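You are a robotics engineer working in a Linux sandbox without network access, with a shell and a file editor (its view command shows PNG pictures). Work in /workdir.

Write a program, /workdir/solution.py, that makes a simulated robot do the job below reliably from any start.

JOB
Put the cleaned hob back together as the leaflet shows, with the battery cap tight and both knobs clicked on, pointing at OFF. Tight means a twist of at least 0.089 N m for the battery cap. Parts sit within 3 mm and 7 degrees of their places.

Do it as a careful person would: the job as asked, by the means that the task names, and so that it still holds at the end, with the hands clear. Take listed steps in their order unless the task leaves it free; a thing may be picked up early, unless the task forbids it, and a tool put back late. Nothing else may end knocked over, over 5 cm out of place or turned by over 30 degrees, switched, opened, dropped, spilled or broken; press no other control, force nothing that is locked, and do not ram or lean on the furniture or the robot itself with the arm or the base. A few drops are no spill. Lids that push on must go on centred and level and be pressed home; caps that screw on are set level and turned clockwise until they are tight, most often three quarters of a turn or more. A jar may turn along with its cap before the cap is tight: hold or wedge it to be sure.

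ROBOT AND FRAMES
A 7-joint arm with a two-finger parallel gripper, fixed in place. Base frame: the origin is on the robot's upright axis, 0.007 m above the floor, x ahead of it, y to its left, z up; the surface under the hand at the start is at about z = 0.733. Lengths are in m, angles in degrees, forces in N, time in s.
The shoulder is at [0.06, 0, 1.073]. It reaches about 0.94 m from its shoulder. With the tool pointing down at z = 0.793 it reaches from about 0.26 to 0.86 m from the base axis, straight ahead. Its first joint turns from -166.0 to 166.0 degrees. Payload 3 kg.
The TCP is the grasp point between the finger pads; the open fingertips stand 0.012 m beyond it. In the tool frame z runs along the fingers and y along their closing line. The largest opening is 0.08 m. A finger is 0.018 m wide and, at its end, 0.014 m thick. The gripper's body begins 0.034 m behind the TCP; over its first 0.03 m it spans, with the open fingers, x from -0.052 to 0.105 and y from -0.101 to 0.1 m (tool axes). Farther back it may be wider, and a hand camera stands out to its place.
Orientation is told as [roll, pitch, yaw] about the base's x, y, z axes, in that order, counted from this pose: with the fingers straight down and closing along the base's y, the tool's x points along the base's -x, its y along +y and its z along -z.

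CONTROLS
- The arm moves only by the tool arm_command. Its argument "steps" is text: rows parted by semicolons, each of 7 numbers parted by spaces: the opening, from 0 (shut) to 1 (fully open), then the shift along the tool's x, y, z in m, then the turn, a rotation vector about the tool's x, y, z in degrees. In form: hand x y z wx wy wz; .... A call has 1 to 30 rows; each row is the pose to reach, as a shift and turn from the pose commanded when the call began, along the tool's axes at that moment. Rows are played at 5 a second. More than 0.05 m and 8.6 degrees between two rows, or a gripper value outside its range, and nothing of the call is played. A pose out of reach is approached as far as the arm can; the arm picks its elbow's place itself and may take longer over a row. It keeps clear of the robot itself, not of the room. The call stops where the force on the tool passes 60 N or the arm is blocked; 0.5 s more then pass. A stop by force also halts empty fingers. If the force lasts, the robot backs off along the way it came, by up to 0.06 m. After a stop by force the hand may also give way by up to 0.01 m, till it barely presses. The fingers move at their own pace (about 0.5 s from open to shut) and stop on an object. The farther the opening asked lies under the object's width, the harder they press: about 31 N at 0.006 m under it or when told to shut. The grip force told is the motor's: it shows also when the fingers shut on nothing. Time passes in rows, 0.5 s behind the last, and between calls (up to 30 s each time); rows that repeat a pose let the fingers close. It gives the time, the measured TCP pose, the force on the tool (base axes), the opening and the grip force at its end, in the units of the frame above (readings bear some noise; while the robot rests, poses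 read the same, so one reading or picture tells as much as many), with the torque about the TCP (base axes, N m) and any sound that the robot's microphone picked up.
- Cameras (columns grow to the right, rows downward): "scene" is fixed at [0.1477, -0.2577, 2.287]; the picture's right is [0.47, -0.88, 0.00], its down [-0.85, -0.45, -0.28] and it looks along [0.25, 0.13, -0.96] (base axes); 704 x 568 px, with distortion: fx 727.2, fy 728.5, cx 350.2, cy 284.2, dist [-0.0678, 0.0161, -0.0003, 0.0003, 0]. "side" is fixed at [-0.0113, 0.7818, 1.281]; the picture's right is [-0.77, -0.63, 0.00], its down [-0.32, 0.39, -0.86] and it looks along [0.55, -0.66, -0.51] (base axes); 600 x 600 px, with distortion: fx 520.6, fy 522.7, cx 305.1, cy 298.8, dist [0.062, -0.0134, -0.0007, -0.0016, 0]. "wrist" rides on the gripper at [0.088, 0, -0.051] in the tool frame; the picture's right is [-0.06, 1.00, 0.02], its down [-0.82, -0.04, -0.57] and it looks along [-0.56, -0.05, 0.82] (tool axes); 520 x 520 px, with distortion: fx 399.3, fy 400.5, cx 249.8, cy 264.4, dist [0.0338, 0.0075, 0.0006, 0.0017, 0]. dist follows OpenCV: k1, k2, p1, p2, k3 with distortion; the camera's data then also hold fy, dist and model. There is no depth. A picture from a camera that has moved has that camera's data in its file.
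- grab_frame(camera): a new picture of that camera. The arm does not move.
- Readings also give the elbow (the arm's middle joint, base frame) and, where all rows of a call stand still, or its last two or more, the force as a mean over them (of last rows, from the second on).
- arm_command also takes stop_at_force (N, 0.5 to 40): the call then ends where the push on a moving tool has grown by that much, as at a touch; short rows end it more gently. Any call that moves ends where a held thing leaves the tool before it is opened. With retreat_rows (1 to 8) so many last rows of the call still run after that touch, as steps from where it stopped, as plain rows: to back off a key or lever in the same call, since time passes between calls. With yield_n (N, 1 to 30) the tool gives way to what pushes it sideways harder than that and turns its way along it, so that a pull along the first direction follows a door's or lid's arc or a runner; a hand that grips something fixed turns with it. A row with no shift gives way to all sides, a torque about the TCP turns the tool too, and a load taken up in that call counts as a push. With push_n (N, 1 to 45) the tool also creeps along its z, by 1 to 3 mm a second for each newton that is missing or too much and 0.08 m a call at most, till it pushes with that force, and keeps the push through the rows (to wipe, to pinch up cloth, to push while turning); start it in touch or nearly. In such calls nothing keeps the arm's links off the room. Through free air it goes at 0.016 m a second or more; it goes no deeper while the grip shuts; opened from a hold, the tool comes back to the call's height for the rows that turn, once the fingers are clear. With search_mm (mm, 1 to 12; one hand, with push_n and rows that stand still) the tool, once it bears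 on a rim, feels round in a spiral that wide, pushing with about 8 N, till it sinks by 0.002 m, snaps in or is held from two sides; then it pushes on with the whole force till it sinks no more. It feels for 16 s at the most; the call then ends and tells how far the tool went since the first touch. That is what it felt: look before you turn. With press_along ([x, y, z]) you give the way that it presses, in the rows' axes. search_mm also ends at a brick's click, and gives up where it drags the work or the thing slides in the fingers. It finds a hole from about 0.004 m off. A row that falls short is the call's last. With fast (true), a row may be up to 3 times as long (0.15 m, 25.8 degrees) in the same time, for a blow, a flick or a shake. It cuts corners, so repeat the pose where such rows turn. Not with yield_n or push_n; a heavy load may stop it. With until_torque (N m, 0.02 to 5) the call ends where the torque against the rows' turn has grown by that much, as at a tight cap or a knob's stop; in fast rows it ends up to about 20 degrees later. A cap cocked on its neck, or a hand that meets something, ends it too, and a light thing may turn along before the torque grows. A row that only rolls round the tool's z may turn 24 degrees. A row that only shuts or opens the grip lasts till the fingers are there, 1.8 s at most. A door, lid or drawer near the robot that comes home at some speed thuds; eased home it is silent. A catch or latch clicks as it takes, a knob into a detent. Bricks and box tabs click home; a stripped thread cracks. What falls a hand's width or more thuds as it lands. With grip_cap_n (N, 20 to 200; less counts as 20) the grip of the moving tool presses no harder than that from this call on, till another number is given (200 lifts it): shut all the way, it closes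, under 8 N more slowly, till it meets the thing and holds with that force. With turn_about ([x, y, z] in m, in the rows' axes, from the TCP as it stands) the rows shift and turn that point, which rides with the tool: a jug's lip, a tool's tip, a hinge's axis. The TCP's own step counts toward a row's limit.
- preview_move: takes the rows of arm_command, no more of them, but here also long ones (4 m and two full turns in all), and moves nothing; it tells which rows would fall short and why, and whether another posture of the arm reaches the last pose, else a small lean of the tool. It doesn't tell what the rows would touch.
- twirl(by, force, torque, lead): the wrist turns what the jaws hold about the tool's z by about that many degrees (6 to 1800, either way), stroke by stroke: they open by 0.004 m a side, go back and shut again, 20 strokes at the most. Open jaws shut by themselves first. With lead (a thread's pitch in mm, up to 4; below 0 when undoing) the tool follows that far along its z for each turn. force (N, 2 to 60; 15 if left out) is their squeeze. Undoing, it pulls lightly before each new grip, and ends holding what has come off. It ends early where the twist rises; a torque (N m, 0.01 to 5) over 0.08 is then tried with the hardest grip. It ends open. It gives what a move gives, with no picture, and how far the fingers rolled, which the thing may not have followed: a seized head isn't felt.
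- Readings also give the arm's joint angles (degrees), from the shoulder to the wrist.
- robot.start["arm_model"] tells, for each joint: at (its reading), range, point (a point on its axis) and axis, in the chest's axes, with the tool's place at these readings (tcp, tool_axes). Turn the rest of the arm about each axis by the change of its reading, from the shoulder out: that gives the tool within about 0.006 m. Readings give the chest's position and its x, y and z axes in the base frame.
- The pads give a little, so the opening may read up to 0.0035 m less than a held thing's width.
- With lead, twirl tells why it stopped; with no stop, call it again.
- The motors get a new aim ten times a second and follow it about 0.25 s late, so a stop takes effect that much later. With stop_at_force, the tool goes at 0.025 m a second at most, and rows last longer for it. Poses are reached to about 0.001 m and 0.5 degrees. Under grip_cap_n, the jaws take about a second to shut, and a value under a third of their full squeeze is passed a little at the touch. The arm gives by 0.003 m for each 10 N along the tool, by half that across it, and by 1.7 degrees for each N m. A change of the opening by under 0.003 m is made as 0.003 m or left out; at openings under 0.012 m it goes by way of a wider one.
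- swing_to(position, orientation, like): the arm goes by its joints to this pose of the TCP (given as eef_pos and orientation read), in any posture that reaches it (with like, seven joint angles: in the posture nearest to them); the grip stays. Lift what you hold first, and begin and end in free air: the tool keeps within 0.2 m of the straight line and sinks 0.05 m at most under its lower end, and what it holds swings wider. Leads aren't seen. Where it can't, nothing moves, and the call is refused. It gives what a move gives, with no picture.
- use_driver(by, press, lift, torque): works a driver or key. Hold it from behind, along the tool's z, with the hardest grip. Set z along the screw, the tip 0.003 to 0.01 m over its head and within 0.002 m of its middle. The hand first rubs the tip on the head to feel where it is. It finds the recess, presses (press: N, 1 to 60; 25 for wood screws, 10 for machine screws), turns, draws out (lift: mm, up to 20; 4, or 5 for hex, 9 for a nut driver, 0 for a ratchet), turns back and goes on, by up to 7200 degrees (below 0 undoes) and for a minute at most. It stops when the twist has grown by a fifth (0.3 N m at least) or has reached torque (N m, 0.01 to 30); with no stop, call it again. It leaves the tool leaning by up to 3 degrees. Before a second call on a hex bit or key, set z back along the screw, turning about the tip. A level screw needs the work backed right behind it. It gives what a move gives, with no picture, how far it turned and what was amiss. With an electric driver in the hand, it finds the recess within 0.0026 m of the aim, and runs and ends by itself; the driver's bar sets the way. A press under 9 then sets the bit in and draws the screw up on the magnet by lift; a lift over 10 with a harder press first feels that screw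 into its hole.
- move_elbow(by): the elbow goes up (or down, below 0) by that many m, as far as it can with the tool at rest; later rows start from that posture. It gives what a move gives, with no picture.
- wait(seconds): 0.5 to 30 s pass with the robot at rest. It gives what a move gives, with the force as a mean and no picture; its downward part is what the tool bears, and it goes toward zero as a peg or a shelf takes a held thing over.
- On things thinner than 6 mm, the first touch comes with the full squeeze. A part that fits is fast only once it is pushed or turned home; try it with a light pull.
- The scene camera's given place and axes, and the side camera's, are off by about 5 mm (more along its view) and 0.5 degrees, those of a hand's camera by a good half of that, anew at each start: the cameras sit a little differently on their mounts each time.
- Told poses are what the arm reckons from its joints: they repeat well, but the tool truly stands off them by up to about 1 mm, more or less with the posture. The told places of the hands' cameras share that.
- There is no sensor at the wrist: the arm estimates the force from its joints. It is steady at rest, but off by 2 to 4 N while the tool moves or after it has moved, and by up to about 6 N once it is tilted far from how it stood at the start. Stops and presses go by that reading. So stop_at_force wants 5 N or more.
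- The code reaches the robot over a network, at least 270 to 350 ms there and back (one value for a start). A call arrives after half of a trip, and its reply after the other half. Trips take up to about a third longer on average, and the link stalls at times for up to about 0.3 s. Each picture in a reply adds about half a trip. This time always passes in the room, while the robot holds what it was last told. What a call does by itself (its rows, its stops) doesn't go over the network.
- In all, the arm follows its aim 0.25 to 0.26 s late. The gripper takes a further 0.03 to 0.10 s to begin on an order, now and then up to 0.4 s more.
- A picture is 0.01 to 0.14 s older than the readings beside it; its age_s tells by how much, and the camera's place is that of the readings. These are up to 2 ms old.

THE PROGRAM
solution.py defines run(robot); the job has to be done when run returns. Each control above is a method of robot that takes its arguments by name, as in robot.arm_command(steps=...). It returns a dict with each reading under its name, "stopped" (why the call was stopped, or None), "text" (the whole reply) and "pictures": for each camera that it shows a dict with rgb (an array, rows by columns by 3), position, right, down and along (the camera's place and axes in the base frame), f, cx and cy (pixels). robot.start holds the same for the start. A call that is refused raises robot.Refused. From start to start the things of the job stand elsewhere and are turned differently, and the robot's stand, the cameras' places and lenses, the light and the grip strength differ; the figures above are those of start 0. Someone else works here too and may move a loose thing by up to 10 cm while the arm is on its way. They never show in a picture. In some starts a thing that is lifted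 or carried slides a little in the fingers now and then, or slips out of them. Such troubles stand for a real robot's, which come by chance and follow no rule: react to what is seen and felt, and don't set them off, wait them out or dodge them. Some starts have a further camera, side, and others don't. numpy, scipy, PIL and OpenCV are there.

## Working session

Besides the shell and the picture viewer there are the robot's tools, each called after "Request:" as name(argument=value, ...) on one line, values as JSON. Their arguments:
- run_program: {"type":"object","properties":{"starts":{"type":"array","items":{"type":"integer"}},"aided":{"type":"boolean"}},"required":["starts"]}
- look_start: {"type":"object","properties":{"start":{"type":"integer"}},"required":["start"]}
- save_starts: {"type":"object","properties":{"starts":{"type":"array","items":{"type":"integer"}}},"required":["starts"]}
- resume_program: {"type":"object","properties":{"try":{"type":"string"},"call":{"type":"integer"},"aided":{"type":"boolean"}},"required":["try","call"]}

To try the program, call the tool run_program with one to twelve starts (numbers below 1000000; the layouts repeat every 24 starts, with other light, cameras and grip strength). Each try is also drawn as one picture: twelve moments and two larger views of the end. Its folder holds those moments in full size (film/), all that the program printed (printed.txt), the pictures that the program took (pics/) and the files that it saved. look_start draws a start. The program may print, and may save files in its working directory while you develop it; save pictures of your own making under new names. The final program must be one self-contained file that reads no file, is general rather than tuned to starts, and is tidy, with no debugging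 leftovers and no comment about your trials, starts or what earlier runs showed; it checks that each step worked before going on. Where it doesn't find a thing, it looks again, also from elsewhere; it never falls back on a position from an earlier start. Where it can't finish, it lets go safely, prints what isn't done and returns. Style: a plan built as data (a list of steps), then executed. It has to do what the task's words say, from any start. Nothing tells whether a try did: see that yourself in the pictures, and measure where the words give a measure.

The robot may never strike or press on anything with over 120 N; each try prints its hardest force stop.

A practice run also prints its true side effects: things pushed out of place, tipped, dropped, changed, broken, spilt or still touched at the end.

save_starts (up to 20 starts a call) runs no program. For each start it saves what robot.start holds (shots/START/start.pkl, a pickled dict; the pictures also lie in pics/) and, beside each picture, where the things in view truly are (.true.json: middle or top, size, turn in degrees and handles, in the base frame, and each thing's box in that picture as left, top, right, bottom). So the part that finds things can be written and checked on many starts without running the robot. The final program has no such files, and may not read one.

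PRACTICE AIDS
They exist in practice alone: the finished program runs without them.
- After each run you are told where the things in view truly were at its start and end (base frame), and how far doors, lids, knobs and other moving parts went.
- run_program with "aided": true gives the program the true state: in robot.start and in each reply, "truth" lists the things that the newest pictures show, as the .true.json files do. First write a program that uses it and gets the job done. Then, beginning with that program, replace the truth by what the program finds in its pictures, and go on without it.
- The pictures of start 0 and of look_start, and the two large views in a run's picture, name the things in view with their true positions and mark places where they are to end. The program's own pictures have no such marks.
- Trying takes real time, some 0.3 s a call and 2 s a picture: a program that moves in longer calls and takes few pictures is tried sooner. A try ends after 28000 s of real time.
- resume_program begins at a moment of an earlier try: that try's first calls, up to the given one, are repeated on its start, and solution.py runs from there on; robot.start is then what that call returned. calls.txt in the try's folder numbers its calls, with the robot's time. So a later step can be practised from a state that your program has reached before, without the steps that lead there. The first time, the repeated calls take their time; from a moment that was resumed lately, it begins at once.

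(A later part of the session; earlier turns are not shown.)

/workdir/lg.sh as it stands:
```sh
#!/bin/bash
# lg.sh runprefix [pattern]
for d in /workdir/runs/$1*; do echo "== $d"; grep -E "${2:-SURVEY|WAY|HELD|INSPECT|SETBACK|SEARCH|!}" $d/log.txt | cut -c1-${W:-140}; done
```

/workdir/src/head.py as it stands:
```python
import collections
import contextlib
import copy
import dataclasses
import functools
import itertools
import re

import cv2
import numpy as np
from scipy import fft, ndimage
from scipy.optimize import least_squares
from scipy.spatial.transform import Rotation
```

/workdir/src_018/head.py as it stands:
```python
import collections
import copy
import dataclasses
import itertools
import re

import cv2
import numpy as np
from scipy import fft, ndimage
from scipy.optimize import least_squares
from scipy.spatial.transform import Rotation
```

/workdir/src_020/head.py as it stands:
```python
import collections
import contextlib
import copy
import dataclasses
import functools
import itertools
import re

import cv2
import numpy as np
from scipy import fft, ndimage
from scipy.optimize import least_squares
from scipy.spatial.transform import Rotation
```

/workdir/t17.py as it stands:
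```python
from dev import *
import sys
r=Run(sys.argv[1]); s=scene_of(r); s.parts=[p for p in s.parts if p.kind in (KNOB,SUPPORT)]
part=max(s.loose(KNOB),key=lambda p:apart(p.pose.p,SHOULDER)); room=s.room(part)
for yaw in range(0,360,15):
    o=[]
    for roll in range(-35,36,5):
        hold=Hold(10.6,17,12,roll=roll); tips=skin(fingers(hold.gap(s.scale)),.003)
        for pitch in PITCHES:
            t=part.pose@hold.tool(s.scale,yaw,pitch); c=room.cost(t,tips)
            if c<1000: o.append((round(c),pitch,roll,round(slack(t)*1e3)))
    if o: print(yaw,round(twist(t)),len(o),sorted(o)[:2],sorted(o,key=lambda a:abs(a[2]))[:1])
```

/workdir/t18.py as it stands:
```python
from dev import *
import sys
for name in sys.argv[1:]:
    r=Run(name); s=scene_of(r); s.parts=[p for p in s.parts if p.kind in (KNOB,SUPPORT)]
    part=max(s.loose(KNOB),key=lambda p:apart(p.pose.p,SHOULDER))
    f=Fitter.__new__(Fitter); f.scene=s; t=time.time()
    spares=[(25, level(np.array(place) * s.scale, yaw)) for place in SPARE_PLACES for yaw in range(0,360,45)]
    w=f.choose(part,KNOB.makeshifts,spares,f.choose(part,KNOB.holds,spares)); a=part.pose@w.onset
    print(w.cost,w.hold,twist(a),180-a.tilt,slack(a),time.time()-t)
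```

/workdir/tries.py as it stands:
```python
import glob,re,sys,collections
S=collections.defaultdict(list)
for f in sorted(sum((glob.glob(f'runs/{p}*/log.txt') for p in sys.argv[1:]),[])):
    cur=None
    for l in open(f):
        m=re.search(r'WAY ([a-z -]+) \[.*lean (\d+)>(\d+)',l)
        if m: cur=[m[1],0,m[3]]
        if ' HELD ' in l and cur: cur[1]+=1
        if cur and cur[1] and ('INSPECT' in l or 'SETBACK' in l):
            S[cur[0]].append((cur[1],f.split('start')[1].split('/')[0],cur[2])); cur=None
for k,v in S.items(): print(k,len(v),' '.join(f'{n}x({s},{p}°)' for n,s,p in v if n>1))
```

Request:
run_program(starts=[137,138,139,140,141,142,143,150,155,157])

```text
start 137: the program ran to its end; ended at 1294 s after 576 calls; force stops 0; side effects: none; picture: runs/036_start137/film.png
truly, at the start (base frame, m): demonstration hob middle [0.437, -0.031, 0.788], turned -103.0 degrees; wide-holed drip bowl middle [0.691, -0.424, 0.749], turned 171.0 degrees; large burner head middle [0.505, -0.556, 0.752], turned 177.0 degrees; large flame ring middle [0.686, 0.041, 0.748], turned 8.0 degrees; large burner cap middle [0.551, 0.522, 0.75], turned 81.0 degrees; pan support middle [0.431, 0.302, 0.77], turned -91.0 degrees; narrow-holed drip bowl middle [0.725, 0.188, 0.749], turned -79.0 degrees; small burner head middle [0.724, 0.408, 0.752], turned -82.0 degrees; small flame ring middle [0.646, -0.27, 0.748], turned 122.0 degrees; small burner cap middle [0.563, 0.35, 0.75], turned 104.0 degrees; pan support middle [0.335, -0.41, 0.77], turned -91.0 degrees; spark battery middle [0.354, -0.517, 0.766], turned 30.0 degrees; gas knob middle [0.451, -0.602, 0.755], turned 4.0 degrees; gas knob middle [0.527, 0.439, 0.755], turned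 -15.0 degrees; battery cap middle [0.628, -0.561, 0.754], turned -91.0 degrees
truly, at the end (base frame, m): demonstration hob middle [0.436, -0.031, 0.788], turned -103.0 degrees; wide-holed drip bowl middle [0.495, 0.057, 0.815], turned -154.0 degrees; large burner head middle [0.494, 0.058, 0.823], turned -103.0 degrees; large flame ring middle [0.495, 0.057, 0.833], turned -140.0 degrees; large burner cap middle [0.495, 0.057, 0.84], turned 37.0 degrees; pan support middle [0.494, 0.056, 0.836], turned -103.0 degrees; narrow-holed drip bowl middle [0.451, -0.136, 0.815], turned -96.0 degrees; small burner head middle [0.45, -0.136, 0.823], turned -103.0 degrees; small flame ring middle [0.45, -0.135, 0.833], turned 124.0 degrees; small burner cap middle [0.45, -0.135, 0.84], turned 92.0 degrees; pan support middle [0.45, -0.137, 0.836], turned -103.0 degrees; spark battery middle [0.336, -0.008, 0.804], turned 154.0 degrees; gas knob middle [0.314, -0.105, 0.823], turned -102.0 degrees; gas knob middle [0.358, 0.088, 0.823], turned -106.0 degrees; battery cap middle [0.336, -0.009, 0.822], turned 164.0 degrees
Setback: the large burner cap doesn't sit right.
Setback: the pan support has been moved.
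The hob is back together.

start 138: the program ran to its end; ended at 1153 s after 501 calls; force stops 0; side effects: none; picture: runs/036_start138/film.png
truly, at the start (base frame, m): demonstration hob middle [0.434, 0.137, 0.779], turned -85.0 degrees; wide-holed drip bowl middle [0.623, -0.19, 0.738], turned 106.0 degrees; large burner head middle [0.613, 0.343, 0.741], turned 104.0 degrees; large flame ring middle [0.675, -0.438, 0.737], turned -150.0 degrees; large burner cap middle [0.579, 0.633, 0.739], turned -154.0 degrees; pan support middle [0.319, 0.455, 0.76], turned -87.0 degrees; narrow-holed drip bowl middle [0.507, 0.506, 0.738], turned -87.0 degrees; small burner head middle [0.808, -0.119, 0.741], turned -73.0 degrees; small flame ring middle [0.696, 0.473, 0.737], turned 89.0 degrees; small burner cap middle [0.678, 0.065, 0.739], turned -19.0 degrees; pan support middle [0.373, -0.229, 0.76], turned 0.0 degrees; spark battery middle [0.465, -0.384, 0.756], turned 162.0 degrees; gas knob middle [0.314, 0.636, 0.744], turned 80.0 degrees; gas knob middle [0.39, -0.413, 0.744], turned -1.0 degrees; battery cap middle [0.422, 0.654, 0.743], turned -2.0 degrees
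truly, at the end (base frame, m): demonstration hob middle [0.433, 0.137, 0.779], turned -85.0 degrees; wide-holed drip bowl middle [0.463, 0.242, 0.807], turned 152.0 degrees; large burner head middle [0.462, 0.241, 0.815], turned -85.0 degrees; large flame ring middle [0.463, 0.242, 0.825], turned -115.0 degrees; large burner cap middle [0.463, 0.242, 0.832], turned 91.0 degrees; pan support middle [0.462, 0.243, 0.829], turned -84.0 degrees; narrow-holed drip bowl middle [0.482, 0.038, 0.807], turned -131.0 degrees; small burner head middle [0.482, 0.039, 0.815], turned -85.0 degrees; small flame ring middle [0.483, 0.039, 0.825], turned 34.0 degrees; small burner cap middle [0.483, 0.039, 0.832], turned -133.0 degrees; pan support middle [0.482, 0.038, 0.829], turned 5.0 degrees; spark battery middle [0.328, 0.127, 0.795], turned -135.0 degrees; gas knob middle [0.318, 0.229, 0.814], turned -86.0 degrees; gas knob middle [0.338, 0.025, 0.814], turned -84.0 degrees; battery cap middle [0.328, 0.127, 0.813], turned -179.0 degrees
The hob is back together.

start 139: the program ran to its end; ended at 1350 s after 585 calls; force stops 0; side effects: none; picture: runs/036_start139/film.png
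truly, at the start (base frame, m): demonstration hob middle [0.342, 0.323, 0.783], turned -47.0 degrees; wide-holed drip bowl middle [0.4, 0.798, 0.743], turned -40.0 degrees; large burner head middle [0.497, 0.501, 0.746], turned -8.0 degrees; large flame ring middle [0.887, 0.155, 0.742], turned -166.0 degrees; large burner cap middle [0.248, 0.717, 0.744], turned -29.0 degrees; pan support middle [0.07, 0.53, 0.765], turned -57.0 degrees; narrow-holed drip bowl middle [0.64, 0.111, 0.743], turned -170.0 degrees; small burner head middle [0.827, 0.043, 0.746], turned -72.0 degrees; small flame ring middle [0.649, 0.357, 0.742], turned 170.0 degrees; small burner cap middle [0.578, 0.355, 0.744], turned -48.0 degrees; pan support middle [0.5, 0.002, 0.765], turned -52.0 degrees; spark battery middle [0.516, -0.143, 0.761], turned 65.0 degrees; gas knob middle [0.757, 0.019, 0.749], turned -144.0 degrees; gas knob middle [0.122, 0.715, 0.749], turned 176.0 degrees; battery cap middle [-0.03, 0.611, 0.748], turned 4.0 degrees
truly, at the end (base frame, m): demonstration hob middle [0.342, 0.323, 0.783], turned -47.0 degrees; wide-holed drip bowl middle [0.303, 0.422, 0.81], turned -67.0 degrees; large burner head middle [0.302, 0.421, 0.818], turned -47.0 degrees; large flame ring middle [0.303, 0.421, 0.828], turned 177.0 degrees; large burner cap middle [0.303, 0.421, 0.835], turned -46.0 degrees; pan support middle [0.303, 0.423, 0.831], turned -47.0 degrees; narrow-holed drip bowl middle [0.439, 0.274, 0.81], turned -128.0 degrees; small burner head middle [0.438, 0.276, 0.818], turned -47.0 degrees; small flame ring middle [0.439, 0.276, 0.828], turned -140.0 degrees; small burner cap middle [0.439, 0.276, 0.835], turned -164.0 degrees; pan support middle [0.438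, 0.274, 0.831], turned -47.0 degrees; spark battery middle [0.266, 0.253, 0.799], turned 90.0 degrees; gas knob middle [0.334, 0.18, 0.817], turned -50.0 degrees; gas knob middle [0.199, 0.327, 0.817], turned -49.0 degrees; battery cap middle [0.266, 0.253, 0.817], turned -35.0 degrees
Setback: the arm stopped: stopped in row 4: the held thing left the tool; the commanded pose is now the measured one.
Setback: the arm stopped: stopped in row 3: the held thing left the tool; the commanded pose is now the measured one.
Setback: the arm stopped: stopped in row 6: the held thing left the tool; the commanded pose is now the measured one.
The hob is back together.

start 140: the program ran to its end; ended at 1621 s after 718 calls; force stops 0; side effects: none; picture: runs/036_start140/film.png
truly, at the start (base frame, m): demonstration hob middle [0.473, -0.157, 0.788], turned -13.0 degrees; wide-holed drip bowl middle [0.548, -0.473, 0.747], turned -81.0 degrees; large burner head middle [0.52, 0.452, 0.749], turned 50.0 degrees; large flame ring middle [0.756, -0.373, 0.746], turned -120.0 degrees; large burner cap middle [0.658, 0.375, 0.747], turned 66.0 degrees; pan support middle [0.417, 0.132, 0.769], turned -17.0 degrees; narrow-holed drip bowl middle [0.709, 0.184, 0.747], turned -40.0 degrees; small burner head middle [0.596, 0.09, 0.749], turned 39.0 degrees; small flame ring middle [0.554, -0.58, 0.746], turned -45.0 degrees; small burner cap middle [0.366, 0.319, 0.747], turned -32.0 degrees; pan support middle [0.315, -0.434, 0.769], turned -99.0 degrees; spark battery middle [0.261, -0.607, 0.765], turned 126.0 degrees; gas knob middle [0.696, -0.529, 0.753], turned -74.0 degrees; gas knob middle [0.427, 0.294, 0.753], turned 167.0 degrees;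 battery cap middle [0.501, -0.586, 0.752], turned -116.0 degrees
truly, at the end (base frame, m): demonstration hob middle [0.473, -0.156, 0.788], turned -13.0 degrees; wide-holed drip bowl middle [0.382, -0.096, 0.815], turned -156.0 degrees; large burner head middle [0.381, -0.096, 0.824], turned -13.0 degrees; large flame ring middle [0.382, -0.095, 0.834], turned -134.0 degrees; large burner cap middle [0.382, -0.095, 0.841], turned 23.0 degrees; pan support middle [0.382, -0.096, 0.837], turned -103.0 degrees; narrow-holed drip bowl middle [0.582, -0.142, 0.815], turned -66.0 degrees; small burner head middle [0.582, -0.14, 0.824], turned -12.0 degrees; small flame ring middle [0.582, -0.14, 0.834], turned 27.0 degrees; small burner cap middle [0.582, -0.139, 0.841], turned -104.0 degrees; pan support middle [0.582, -0.14, 0.837], turned -103.0 degrees; spark battery middle [0.45, -0.259, 0.804], turned 159.0 degrees; gas knob middle [0.35, -0.237, 0.823], turned -10.0 degrees; gas knob middle [0.55, -0.282, 0.823], turned -10.0 degrees; battery cap middle [0.45, -0.259, 0.822], turned 20.0 degrees; hob leaflet middle [0.843, -0.126, 0.863], turned -99.0 degrees
Setback: the small burner head is no longer where it was.
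Setback: the arm stopped: stopped in row 11: the held thing left the tool; the commanded pose is now the measured one.
Setback: the small burner head doesn't go into its seat.
Setback: the small burner head doesn't go into its seat.
Setback: the knob doesn't sit right.
The hob is back together.

start 141: the program ran to its end; ended at 1176 s after 525 calls; force stops 0; side effects: none; picture: runs/036_start141/film.png
truly, at the start (base frame, m): demonstration hob middle [0.43, 0.327, 0.79], turned -62.0 degrees; wide-holed drip bowl middle [0.788, 0.157, 0.75], turned -70.0 degrees; large burner head middle [0.361, 0.773, 0.752], turned -139.0 degrees; large flame ring middle [0.655, 0.443, 0.749], turned 84.0 degrees; large burner cap middle [0.929, 0.103, 0.75], turned 55.0 degrees; pan support middle [0.147, 0.551, 0.772], turned -56.0 degrees; narrow-holed drip bowl middle [0.309, 0.642, 0.75], turned -54.0 degrees; small burner head middle [0.906, 0.028, 0.752], turned 119.0 degrees; small flame ring middle [0.521, 0.58, 0.749], turned 167.0 degrees; small burner cap middle [0.183, 0.781, 0.75], turned -10.0 degrees; pan support middle [0.598, -0.002, 0.772], turned -59.0 degrees; spark battery middle [0.778, -0.153, 0.767], turned 65.0 degrees; gas knob middle [0.836, -0.016, 0.755], turned 59.0 degrees; gas knob middle [0.08, 0.672, 0.755], turned 73.0 degrees; battery cap middle [0.025, 0.621, 0.754], turned -49.0 degrees
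truly, at the end (base frame, m): demonstration hob middle [0.429, 0.326, 0.79], turned -62.0 degrees; wide-holed drip bowl middle [0.415, 0.435, 0.818], turned -9.0 degrees; large burner head middle [0.415, 0.435, 0.826], turned -62.0 degrees; large flame ring middle [0.415, 0.436, 0.837], turned 67.0 degrees; large burner cap middle [0.415, 0.437, 0.844], turned -37.0 degrees; pan support middle [0.415, 0.436, 0.84], turned -62.0 degrees; narrow-holed drip bowl middle [0.512, 0.255, 0.818], turned 166.0 degrees; small burner head middle [0.513, 0.254, 0.826], turned -62.0 degrees; small flame ring middle [0.513, 0.255, 0.837], turned 158.0 degrees; small burner cap middle [0.513, 0.255, 0.844], turned -57.0 degrees; pan support middle [0.512, 0.254, 0.84], turned 28.0 degrees; spark battery middle [0.336, 0.276, 0.806], turned 124.0 degrees; gas knob middle [0.385, 0.186, 0.826], turned -64.0 degrees; gas knob middle [0.288, 0.367, 0.826], turned -64.0 degrees; battery cap middle [0.336, 0.276, 0.825], turned -117.0 degrees
Setback: the small flame ring is no longer where it was.
The hob is back together.

start 142: the program ran to its end; ended at 1285 s after 576 calls; force stops 0; side effects: none; picture: runs/036_start142/film.png
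truly, at the start (base frame, m): demonstration hob middle [0.446, -0.011, 0.793], turned -85.0 degrees; wide-holed drip bowl middle [0.639, -0.337, 0.752], turned -69.0 degrees; large burner head middle [0.727, 0.467, 0.754], turned 14.0 degrees; large flame ring middle [0.668, 0.148, 0.751], turned 156.0 degrees; large burner cap middle [0.687, 0.318, 0.752], turned 71.0 degrees; pan support middle [0.36, 0.321, 0.774], turned -87.0 degrees; narrow-holed drip bowl middle [0.554, 0.348, 0.752], turned -110.0 degrees; small burner head middle [0.497, -0.567, 0.754], turned 142.0 degrees; small flame ring middle [0.689, -0.473, 0.751], turned -150.0 degrees; small burner cap middle [0.511, -0.477, 0.752], turned -113.0 degrees; pan support middle [0.389, -0.361, 0.774], turned -87.0 degrees; spark battery middle [0.414, -0.562, 0.77], turned 32.0 degrees; gas knob middle [0.689, -0.087, 0.758], turned -35.0 degrees; gas knob middle [0.438, 0.496, 0.758], turned 104.0 degrees; battery cap middle [0.346, 0.572, 0.757], turned -132.0 degrees
truly, at the end (base frame, m): demonstration hob middle [0.446, -0.011, 0.793], turned -86.0 degrees; wide-holed drip bowl middle [0.479, 0.097, 0.822], turned -28.0 degrees; large burner head middle [0.477, 0.098, 0.831], turned -81.0 degrees; large flame ring middle [0.478, 0.098, 0.841], turned 25.0 degrees; large burner cap middle [0.478, 0.099, 0.849], turned 61.0 degrees; pan support middle [0.477, 0.098, 0.845], turned -86.0 degrees; narrow-holed drip bowl middle [0.495, -0.112, 0.822], turned 178.0 degrees; small burner head middle [0.494, -0.113, 0.831], turned -85.0 degrees; small flame ring middle [0.495, -0.113, 0.841], turned -130.0 degrees; small burner cap middle [0.495, -0.113, 0.849], turned -79.0 degrees; pan support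 middle [0.494, -0.113, 0.845], turned -85.0 degrees; spark battery middle [0.337, -0.019, 0.81], turned 112.0 degrees; gas knob middle [0.329, 0.086, 0.83], turned -87.0 degrees; gas knob middle [0.345, -0.125, 0.83], turned -89.0 degrees; battery cap middle [0.337, -0.019, 0.829], turned 34.0 degrees
Setback: the wide-holed drip bowl is no longer where it was.
Setback: the knob doesn't sit right.
The hob is back together.

start 143: the program ran to its end; ended at 1446 s after 658 calls; force stops 0; side effects: none; picture: runs/036_start143/film.png
truly, at the start (base frame, m): demonstration hob middle [0.444, -0.015, 0.795], turned -84.0 degrees; wide-holed drip bowl middle [0.63, 0.31, 0.754], turned 9.0 degrees; large burner head middle [0.724, -0.373, 0.756], turned 58.0 degrees; large flame ring middle [0.789, 0.397, 0.753], turned 17.0 degrees; large burner cap middle [0.578, 0.466, 0.754], turned -106.0 degrees; pan support middle [0.42, 0.356, 0.776], turned -73.0 degrees; narrow-holed drip bowl middle [0.538, -0.378, 0.754], turned -80.0 degrees; small burner head middle [0.307, 0.503, 0.756], turned 107.0 degrees; small flame ring middle [0.711, -0.148, 0.753], turned -116.0 degrees; small burner cap middle [0.695, 0.113, 0.754], turned 95.0 degrees; pan support middle [0.344, -0.362, 0.776], turned -89.0 degrees; spark battery middle [0.401, -0.526, 0.772], turned -105.0 degrees; gas knob middle [0.517, -0.511, 0.76], turned 134.0 degrees; gas knob middle [0.555, -0.582, 0.76], turned -50.0 degrees; battery cap middle [0.43, 0.547, 0.759], turned -142.0 degrees
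truly, at the end (base frame, m): demonstration hob middle [0.443, -0.014, 0.795], turned -85.0 degrees; wide-holed drip bowl middle [0.472, 0.094, 0.823], turned -15.0 degrees; large burner head middle [0.471, 0.094, 0.832], turned -85.0 degrees; large flame ring middle [0.472, 0.095, 0.842], turned -99.0 degrees; large burner cap middle [0.472, 0.094, 0.85], turned -131.0 degrees; pan support middle [0.473, 0.094, 0.846], turned -85.0 degrees; narrow-holed drip bowl middle [0.491, -0.115, 0.823], turned -59.0 degrees; small burner head middle [0.491, -0.115, 0.832], turned -88.0 degrees; small flame ring middle [0.491, -0.115, 0.842], turned -97.0 degrees; small burner cap middle [0.49, -0.115, 0.85], turned 98.0 degrees; pan support middle [0.492, -0.115, 0.846], turned -85.0 degrees; spark battery middle [0.336, -0.025, 0.812], turned -70.0 degrees; gas knob middle [0.326, 0.079, 0.831], turned -86.0 degrees; gas knob middle [0.345, -0.128, 0.831], turned -87.0 degrees; battery cap middle [0.336, -0.025, 0.83], turned 177.0 degrees
Setback: the narrow-holed drip bowl is no longer where it was.
Setback: the small burner head doesn't sit right.
Setback: the arm stopped: stopped in row 3: the held thing left the tool; the commanded pose is now the measured one.
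Setback: the small burner cap doesn't go into its seat.
The hob is back together.

start 150: the program ran to its end; ended at 1362 s after 579 calls; force stops 0; side effects: none; picture: runs/036_start150/film.png
truly, at the start (base frame, m): demonstration hob middle [0.407, 0.09, 0.782], turned -84.0 degrees; wide-holed drip bowl middle [0.586, -0.24, 0.742], turned -75.0 degrees; large burner head middle [0.655, 0.57, 0.745], turned 116.0 degrees; large flame ring middle [0.646, -0.376, 0.741], turned 112.0 degrees; large burner cap middle [0.8, 0.429, 0.743], turned -102.0 degrees; pan support middle [0.365, 0.457, 0.764], turned -88.0 degrees; narrow-holed drip bowl middle [0.551, 0.465, 0.742], turned -93.0 degrees; small burner head middle [0.762, -0.265, 0.745], turned -174.0 degrees; small flame ring middle [0.648, -0.017, 0.741], turned 165.0 degrees; small burner cap middle [0.723, 0.539, 0.743], turned -25.0 degrees; pan support middle [0.413, -0.263, 0.764], turned 180.0 degrees; spark battery middle [0.424, -0.441, 0.76], turned -28.0 degrees; gas knob middle [0.439, 0.601, 0.748], turned 141.0 degrees; gas knob middle [0.513, -0.378, 0.748], turned 74.0 degrees; battery cap middle [0.503, 0.642, 0.747], turned 50.0 degrees; hob leaflet middle [0.853, 0.067, 0.86], turned -82.0 degrees
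truly, at the end (base frame, m): demonstration hob middle [0.407, 0.09, 0.782], turned -84.0 degrees; wide-holed drip bowl middle [0.435, 0.194, 0.81], turned -12.0 degrees; large burner head middle [0.434, 0.194, 0.818], turned -84.0 degrees; large flame ring middle [0.435, 0.195, 0.828], turned 151.0 degrees; large burner cap middle [0.435, 0.195, 0.836], turned 114.0 degrees; pan support middle [0.433, 0.194, 0.832], turned -84.0 degrees; narrow-holed drip bowl middle [0.457, -0.007, 0.81], turned -149.0 degrees; small burner head middle [0.457, -0.007, 0.818], turned -84.0 degrees; small flame ring middle [0.457, -0.007, 0.828], turned 21.0 degrees; small burner cap middle [0.457, -0.007, 0.836], turned 161.0 degrees; pan support middle [0.457, -0.007, 0.832], turned -174.0 degrees; spark battery middle [0.303, 0.078, 0.798], turned 3.0 degrees; gas knob middle [0.292, 0.179, 0.818], turned -85.0 degrees; gas knob middle [0.314, -0.023, 0.818], turned -83.0 degrees; battery cap middle [0.303, 0.078, 0.817], turned -105.0 degrees
Setback: the arm stopped: stopped in row 5: the held thing left the tool; the commanded pose is now the measured one.
Setback: the arm stopped: stopped in row 13: the held thing left the tool; the commanded pose is now the measured one.
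Setback: the arm stopped: stopped in row 10: the held thing left the tool; the commanded pose is now the measured one.
The hob is back together.

start 155: the program ran to its end; ended at 1312 s after 585 calls; force stops 0; side effects: none; picture: runs/036_start155/film.png
truly, at the start (base frame, m): demonstration hob middle [0.438, 0.101, 0.798], turned -91.0 degrees; wide-holed drip bowl middle [0.667, -0.211, 0.757], turned -108.0 degrees; large burner head middle [0.692, -0.044, 0.759], turned -41.0 degrees; large flame ring middle [0.784, -0.2, 0.756], turned -116.0 degrees; large burner cap middle [0.638, 0.139, 0.757], turned -135.0 degrees; pan support middle [0.343, 0.452, 0.779], turned -85.0 degrees; narrow-holed drip bowl middle [0.587, 0.458, 0.757], turned -95.0 degrees; small burner head middle [0.725, -0.34, 0.759], turned -169.0 degrees; small flame ring middle [0.747, 0.422, 0.756], turned 99.0 degrees; small burner cap middle [0.403, 0.592, 0.757], turned 158.0 degrees; pan support middle [0.369, -0.333, 0.779], turned -170.0 degrees; spark battery middle [0.346, -0.479, 0.775], turned 10.0 degrees; gas knob middle [0.584, -0.478, 0.763], turned -154.0 degrees; gas knob middle [0.895, -0.147, 0.763], turned 126.0 degrees; battery cap middle [0.259, 0.585, 0.762], turned 105.0 degrees
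truly, at the end (base frame, m): demonstration hob middle [0.438, 0.1, 0.798], turned -91.0 degrees; wide-holed drip bowl middle [0.482, 0.204, 0.827], turned -48.0 degrees; large burner head middle [0.481, 0.205, 0.835], turned -91.0 degrees; large flame ring middle [0.482, 0.205, 0.846], turned -86.0 degrees; large burner cap middle [0.482, 0.205, 0.853], turned 134.0 degrees; pan support middle [0.482, 0.205, 0.849], turned -91.0 degrees; narrow-holed drip bowl middle [0.477, -0.006, 0.827], turned -147.0 degrees; small burner head middle [0.476, -0.006, 0.835], turned -91.0 degrees; small flame ring middle [0.477, -0.006, 0.846], turned 129.0 degrees; small burner cap middle [0.477, -0.006, 0.853], turned 98.0 degrees; pan support middle [0.477, -0.007, 0.849], turned -91.0 degrees; spark battery middle [0.33, 0.102, 0.815], turned 114.0 degrees; gas knob middle [0.328, -0.003, 0.835], turned -91.0 degrees; gas knob middle [0.332, 0.208, 0.835], turned -92.0 degrees; battery cap middle [0.33, 0.102, 0.834], turned 146.0 degrees
Setback: the pan support is no longer where it was.
The hob is back together.

start 157: the program ran to its end; ended at 1461 s after 570 calls; force stops 0; side effects: none; picture: runs/036_start157/film.png
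truly, at the start (base frame, m): demonstration hob middle [0.529, 0.058, 0.791], turned -94.0 degrees; wide-holed drip bowl middle [0.658, -0.285, 0.75], turned -95.0 degrees; large burner head middle [0.712, -0.427, 0.752], turned 89.0 degrees; large flame ring middle [0.506, 0.554, 0.749], turned -103.0 degrees; large burner cap middle [0.758, 0.487, 0.75], turned -20.0 degrees; pan support middle [0.458, 0.405, 0.772], turned -80.0 degrees; narrow-holed drip bowl middle [0.644, 0.373, 0.75], turned -91.0 degrees; small burner head middle [0.777, 0.164, 0.752], turned -34.0 degrees; small flame ring middle [0.664, 0.603, 0.749], turned -48.0 degrees; small burner cap middle [0.801, -0.047, 0.75], turned -104.0 degrees; pan support middle [0.464, -0.325, 0.772], turned -178.0 degrees; spark battery middle [0.646, -0.409, 0.768], turned -20.0 degrees; gas knob middle [0.418, 0.537, 0.756], turned -135.0 degrees; gas knob middle [0.91, -0.26, 0.756], turned -72.0 degrees; battery cap middle [0.555, -0.48, 0.755], turned -63.0 degrees
truly, at the end (base frame, m): demonstration hob middle [0.529, 0.057, 0.791], turned -94.0 degrees; wide-holed drip bowl middle [0.575, 0.159, 0.819], turned -97.0 degrees; large burner head middle [0.575, 0.159, 0.828], turned -94.0 degrees; large flame ring middle [0.575, 0.159, 0.838], turned -151.0 degrees; large burner cap middle [0.575, 0.159, 0.845], turned -50.0 degrees; pan support middle [0.458, 0.405, 0.772], turned -80.0 degrees; narrow-holed drip bowl middle [0.562, -0.051, 0.819], turned 134.0 degrees; small burner head middle [0.561, -0.049, 0.828], turned -94.0 degrees; small flame ring middle [0.562, -0.049, 0.838], turned 110.0 degrees; small burner cap middle [0.561, -0.05, 0.845], turned -107.0 degrees; pan support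 middle [0.464, -0.325, 0.772], turned -178.0 degrees; spark battery middle [0.421, 0.064, 0.807], turned 26.0 degrees; gas knob middle [0.428, 0.168, 0.827], turned -96.0 degrees; gas knob middle [0.91, -0.26, 0.756], turned -72.0 degrees; battery cap middle [0.421, 0.064, 0.826], turned 54.0 degrees
Setback: the wide-holed drip bowl doesn't sit right.
Setback: the arm stopped: stopped in row 22: the held thing left the tool; the commanded pose is now the measured one.
Setback: the hand can't get at the knob.
Setback: the hand can't get at the knob.
Setback: the hand can't get at the knob.
Setback: the hand can't get at the knob.
Setback: the hand can't get at the knob.
Setback: the hand can't get at the knob.
Setback: the hand can't get at the knob.
Setback: the hand can't get at the knob.
Setback: the hand can't get at the knob.
Setback: the hand can't get at the knob.
Setback: the hand can't get at the knob.
Setback: the hand can't get at the knob.
Not done: seat the knob, press the knob, seat the pan support, seat the pan support
```

```bash
cd /workdir && cp -r src src_036; python3 tries.py 036; for d in runs/036*; do echo $d $(grep STROKE $d/log.txt | awk '{print $3}' | tr '\n' ' ') R$(grep -c REACH $d/log.txt); done | cut -c15-; python3 t18.py 036_start157 2>&1 | tail -1; W=120 ./lg.sh 036_start157 "WAY none" | head -4; python3 t17.py 036_start157 | grep -E "^(2[0-9][0-9]|90|105) "; W=110 ./lg.sh 036 "INSPECT.*False" | grep -v == 
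```

```text
wide-holed drip bowl 11 2x(157,14°)
narrow-holed drip bowl 10 2x(139,14°)
large burner head 10 
small burner head 12 3x(139,10°) 8x(140,10°) 8x(140,15°)
large flame ring 10 
small flame ring 10 
large burner cap 11 
small burner cap 11 8x(143,10°) 7x(143,10°)
battery 10 
battery cap 10 
knob 26 
pan support 18 2x(150,0°)
137 0.02 0.00 -0.02 0.04 -0.03 0.01 -0.02 0.02 0.01 0.01 0.01 0.00 0.00 0.21 0.93 R0
138 0.00 0.02 0.00 0.01 -0.05 0.01 0.00 0.00 -0.01 0.01 0.13 0.81 0.69 R0
139 0.00 0.00 0.00 0.00 -0.14 0.00 -0.01 0.01 0.04 0.04 0.52 0.52 R0
140 0.02 -0.08 -0.02 0.06 0.02 0.04 -0.01 0.04 0.12 0.22 0.41 R0
141 -0.28 -0.01 -0.14 -0.06 -0.13 -0.01 -0.06 0.02 -0.01 0.01 -0.01 0.68 0.55 R0
142 0.01 -0.06 -0.01 -0.01 0.04 -0.05 0.00 -0.01 -0.02 -0.01 0.01 0.04 1.13 0.97 R0
143 0.01 -0.01 0.04 0.00 0.00 0.01 0.01 0.04 0.01 0.61 0.54 R0
150 -0.02 -0.02 0.01 -0.09 0.00 0.01 0.00 -0.01 0.00 0.01 0.49 0.61 R0
155 -0.01 -0.01 0.03 -0.02 0.03 0.02 0.00 0.01 0.02 0.08 0.11 0.28 0.10 0.59 0.47 R0
157 0.00 -0.02 0.03 0.02 0.00 0.01 0.02 -0.02 0.01 0.02 0.56 0.64 R0
160.39445210463623 Hold(width=10.6, tips=16, spare=12, at=(0, 0), yaws=(90, 270), roll=0, pitch=0, skew=(-32, 0), cost=50.666666666666664) 182.82316333793977 39.99999999999997 0.004707615326277947 1.5628607273101807
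== /workdir/runs/036_start157
[463] WAY none knob [ 908.9 -261.2  742.8] 0
[463] WAY none knob [ 908.9 -261.2  742.8] 0
[471] WAY none knob [ 909.4 -261.1  742.8] 0
90 52 3 [(53, -30, -25, 6), (53, -30, -20, 2)] [(53, -30, -20, 2)]
105 67 5 [(51, -25, -25, 3), (55, -30, -25, 6)] [(71, -30, -20, 0)]
210 171 10 [(45, 30, -25, 4), (47, 35, -15, 4)] [(104, 45, 0, 4)]
225 186 9 [(50, 35, -15, 2), (52, 40, 5, 3)] [(63, 40, 0, 4)]
240 201 8 [(60, 35, 10, 0), (63, 35, 15, 0)] [(100, 40, 0, 5)]
255 216 1 [(213, 45, -10, 1)] [(213, 45, -10, 1)]
[220] INSPECT large burner cap False [-1.9  1.8 -0. ] [0.5 0.5 0. ]
[582] INSPECT knob False [-0.1  0.4  0.3] [ 0.6  0.1 -9.9]
[485] INSPECT knob False [ 0.7  0.3 -0.1] [  0.   0. -63.]
[170] INSPECT small burner head False [0.3 0.3 0.1] [-0.1  0.4 -5.5]
[78] INSPECT wide-holed drip bowl False [ 2.2 -0.4  4.1] [ 0.7  1.6 -0.1]
```

```bash
cd /workdir && ls && wc -l src/*.py && cat build.sh
```

```text
build.sh
ca.sh
dev.py
e.py
ed.py
held.py
hobfit.pkl
lastpics.py
lg.sh
m1.py
m2.py
m3.py
mont.py
off.py
pics
runs
shots
show.py
solution.py
src
src_018
src_020
src_036
start0
t.py
t10.py
t11.py
t12.py
t13.py
t14.py
t15.py
t16.py
t17.py
t18.py
t2.py
t3.py
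t4.py
t5.py
t6.py
t7.py
t8.py
t9.py
tab.py
tab2.py
tries.py
v
   163 src/arm.py
    25 src/arm0.py
    25 src/base0.py
   317 src/collect.py
    66 src/dbg.py
   142 src/find.py
   165 src/fit.py
   250 src/geo.py
    14 src/head.py
    15 src/hobmodel.py
   423 src/job.py
   176 src/parts.py
    18 src/res.py
   122 src/room.py
   254 src/scene.py
    16 src/x1.py
    39 src/x2.py
    22 src/x3.py
  2252 total
#!/bin/bash
cd /workdir
python3 - "$@" <<'PY'
import sys
names=['geo','arm','hobmodel','parts','fit','find','room','scene','job']+sys.argv[1:]
open('solution.py','w').write(open('src/head.py').read().rstrip()+'\n\n'+'\n\n\n'.join(open(f'src/{n}.py').read().strip('\n') for n in names)+'\n')
PY
python3 -c "import solution" && wc -l solution.py
```

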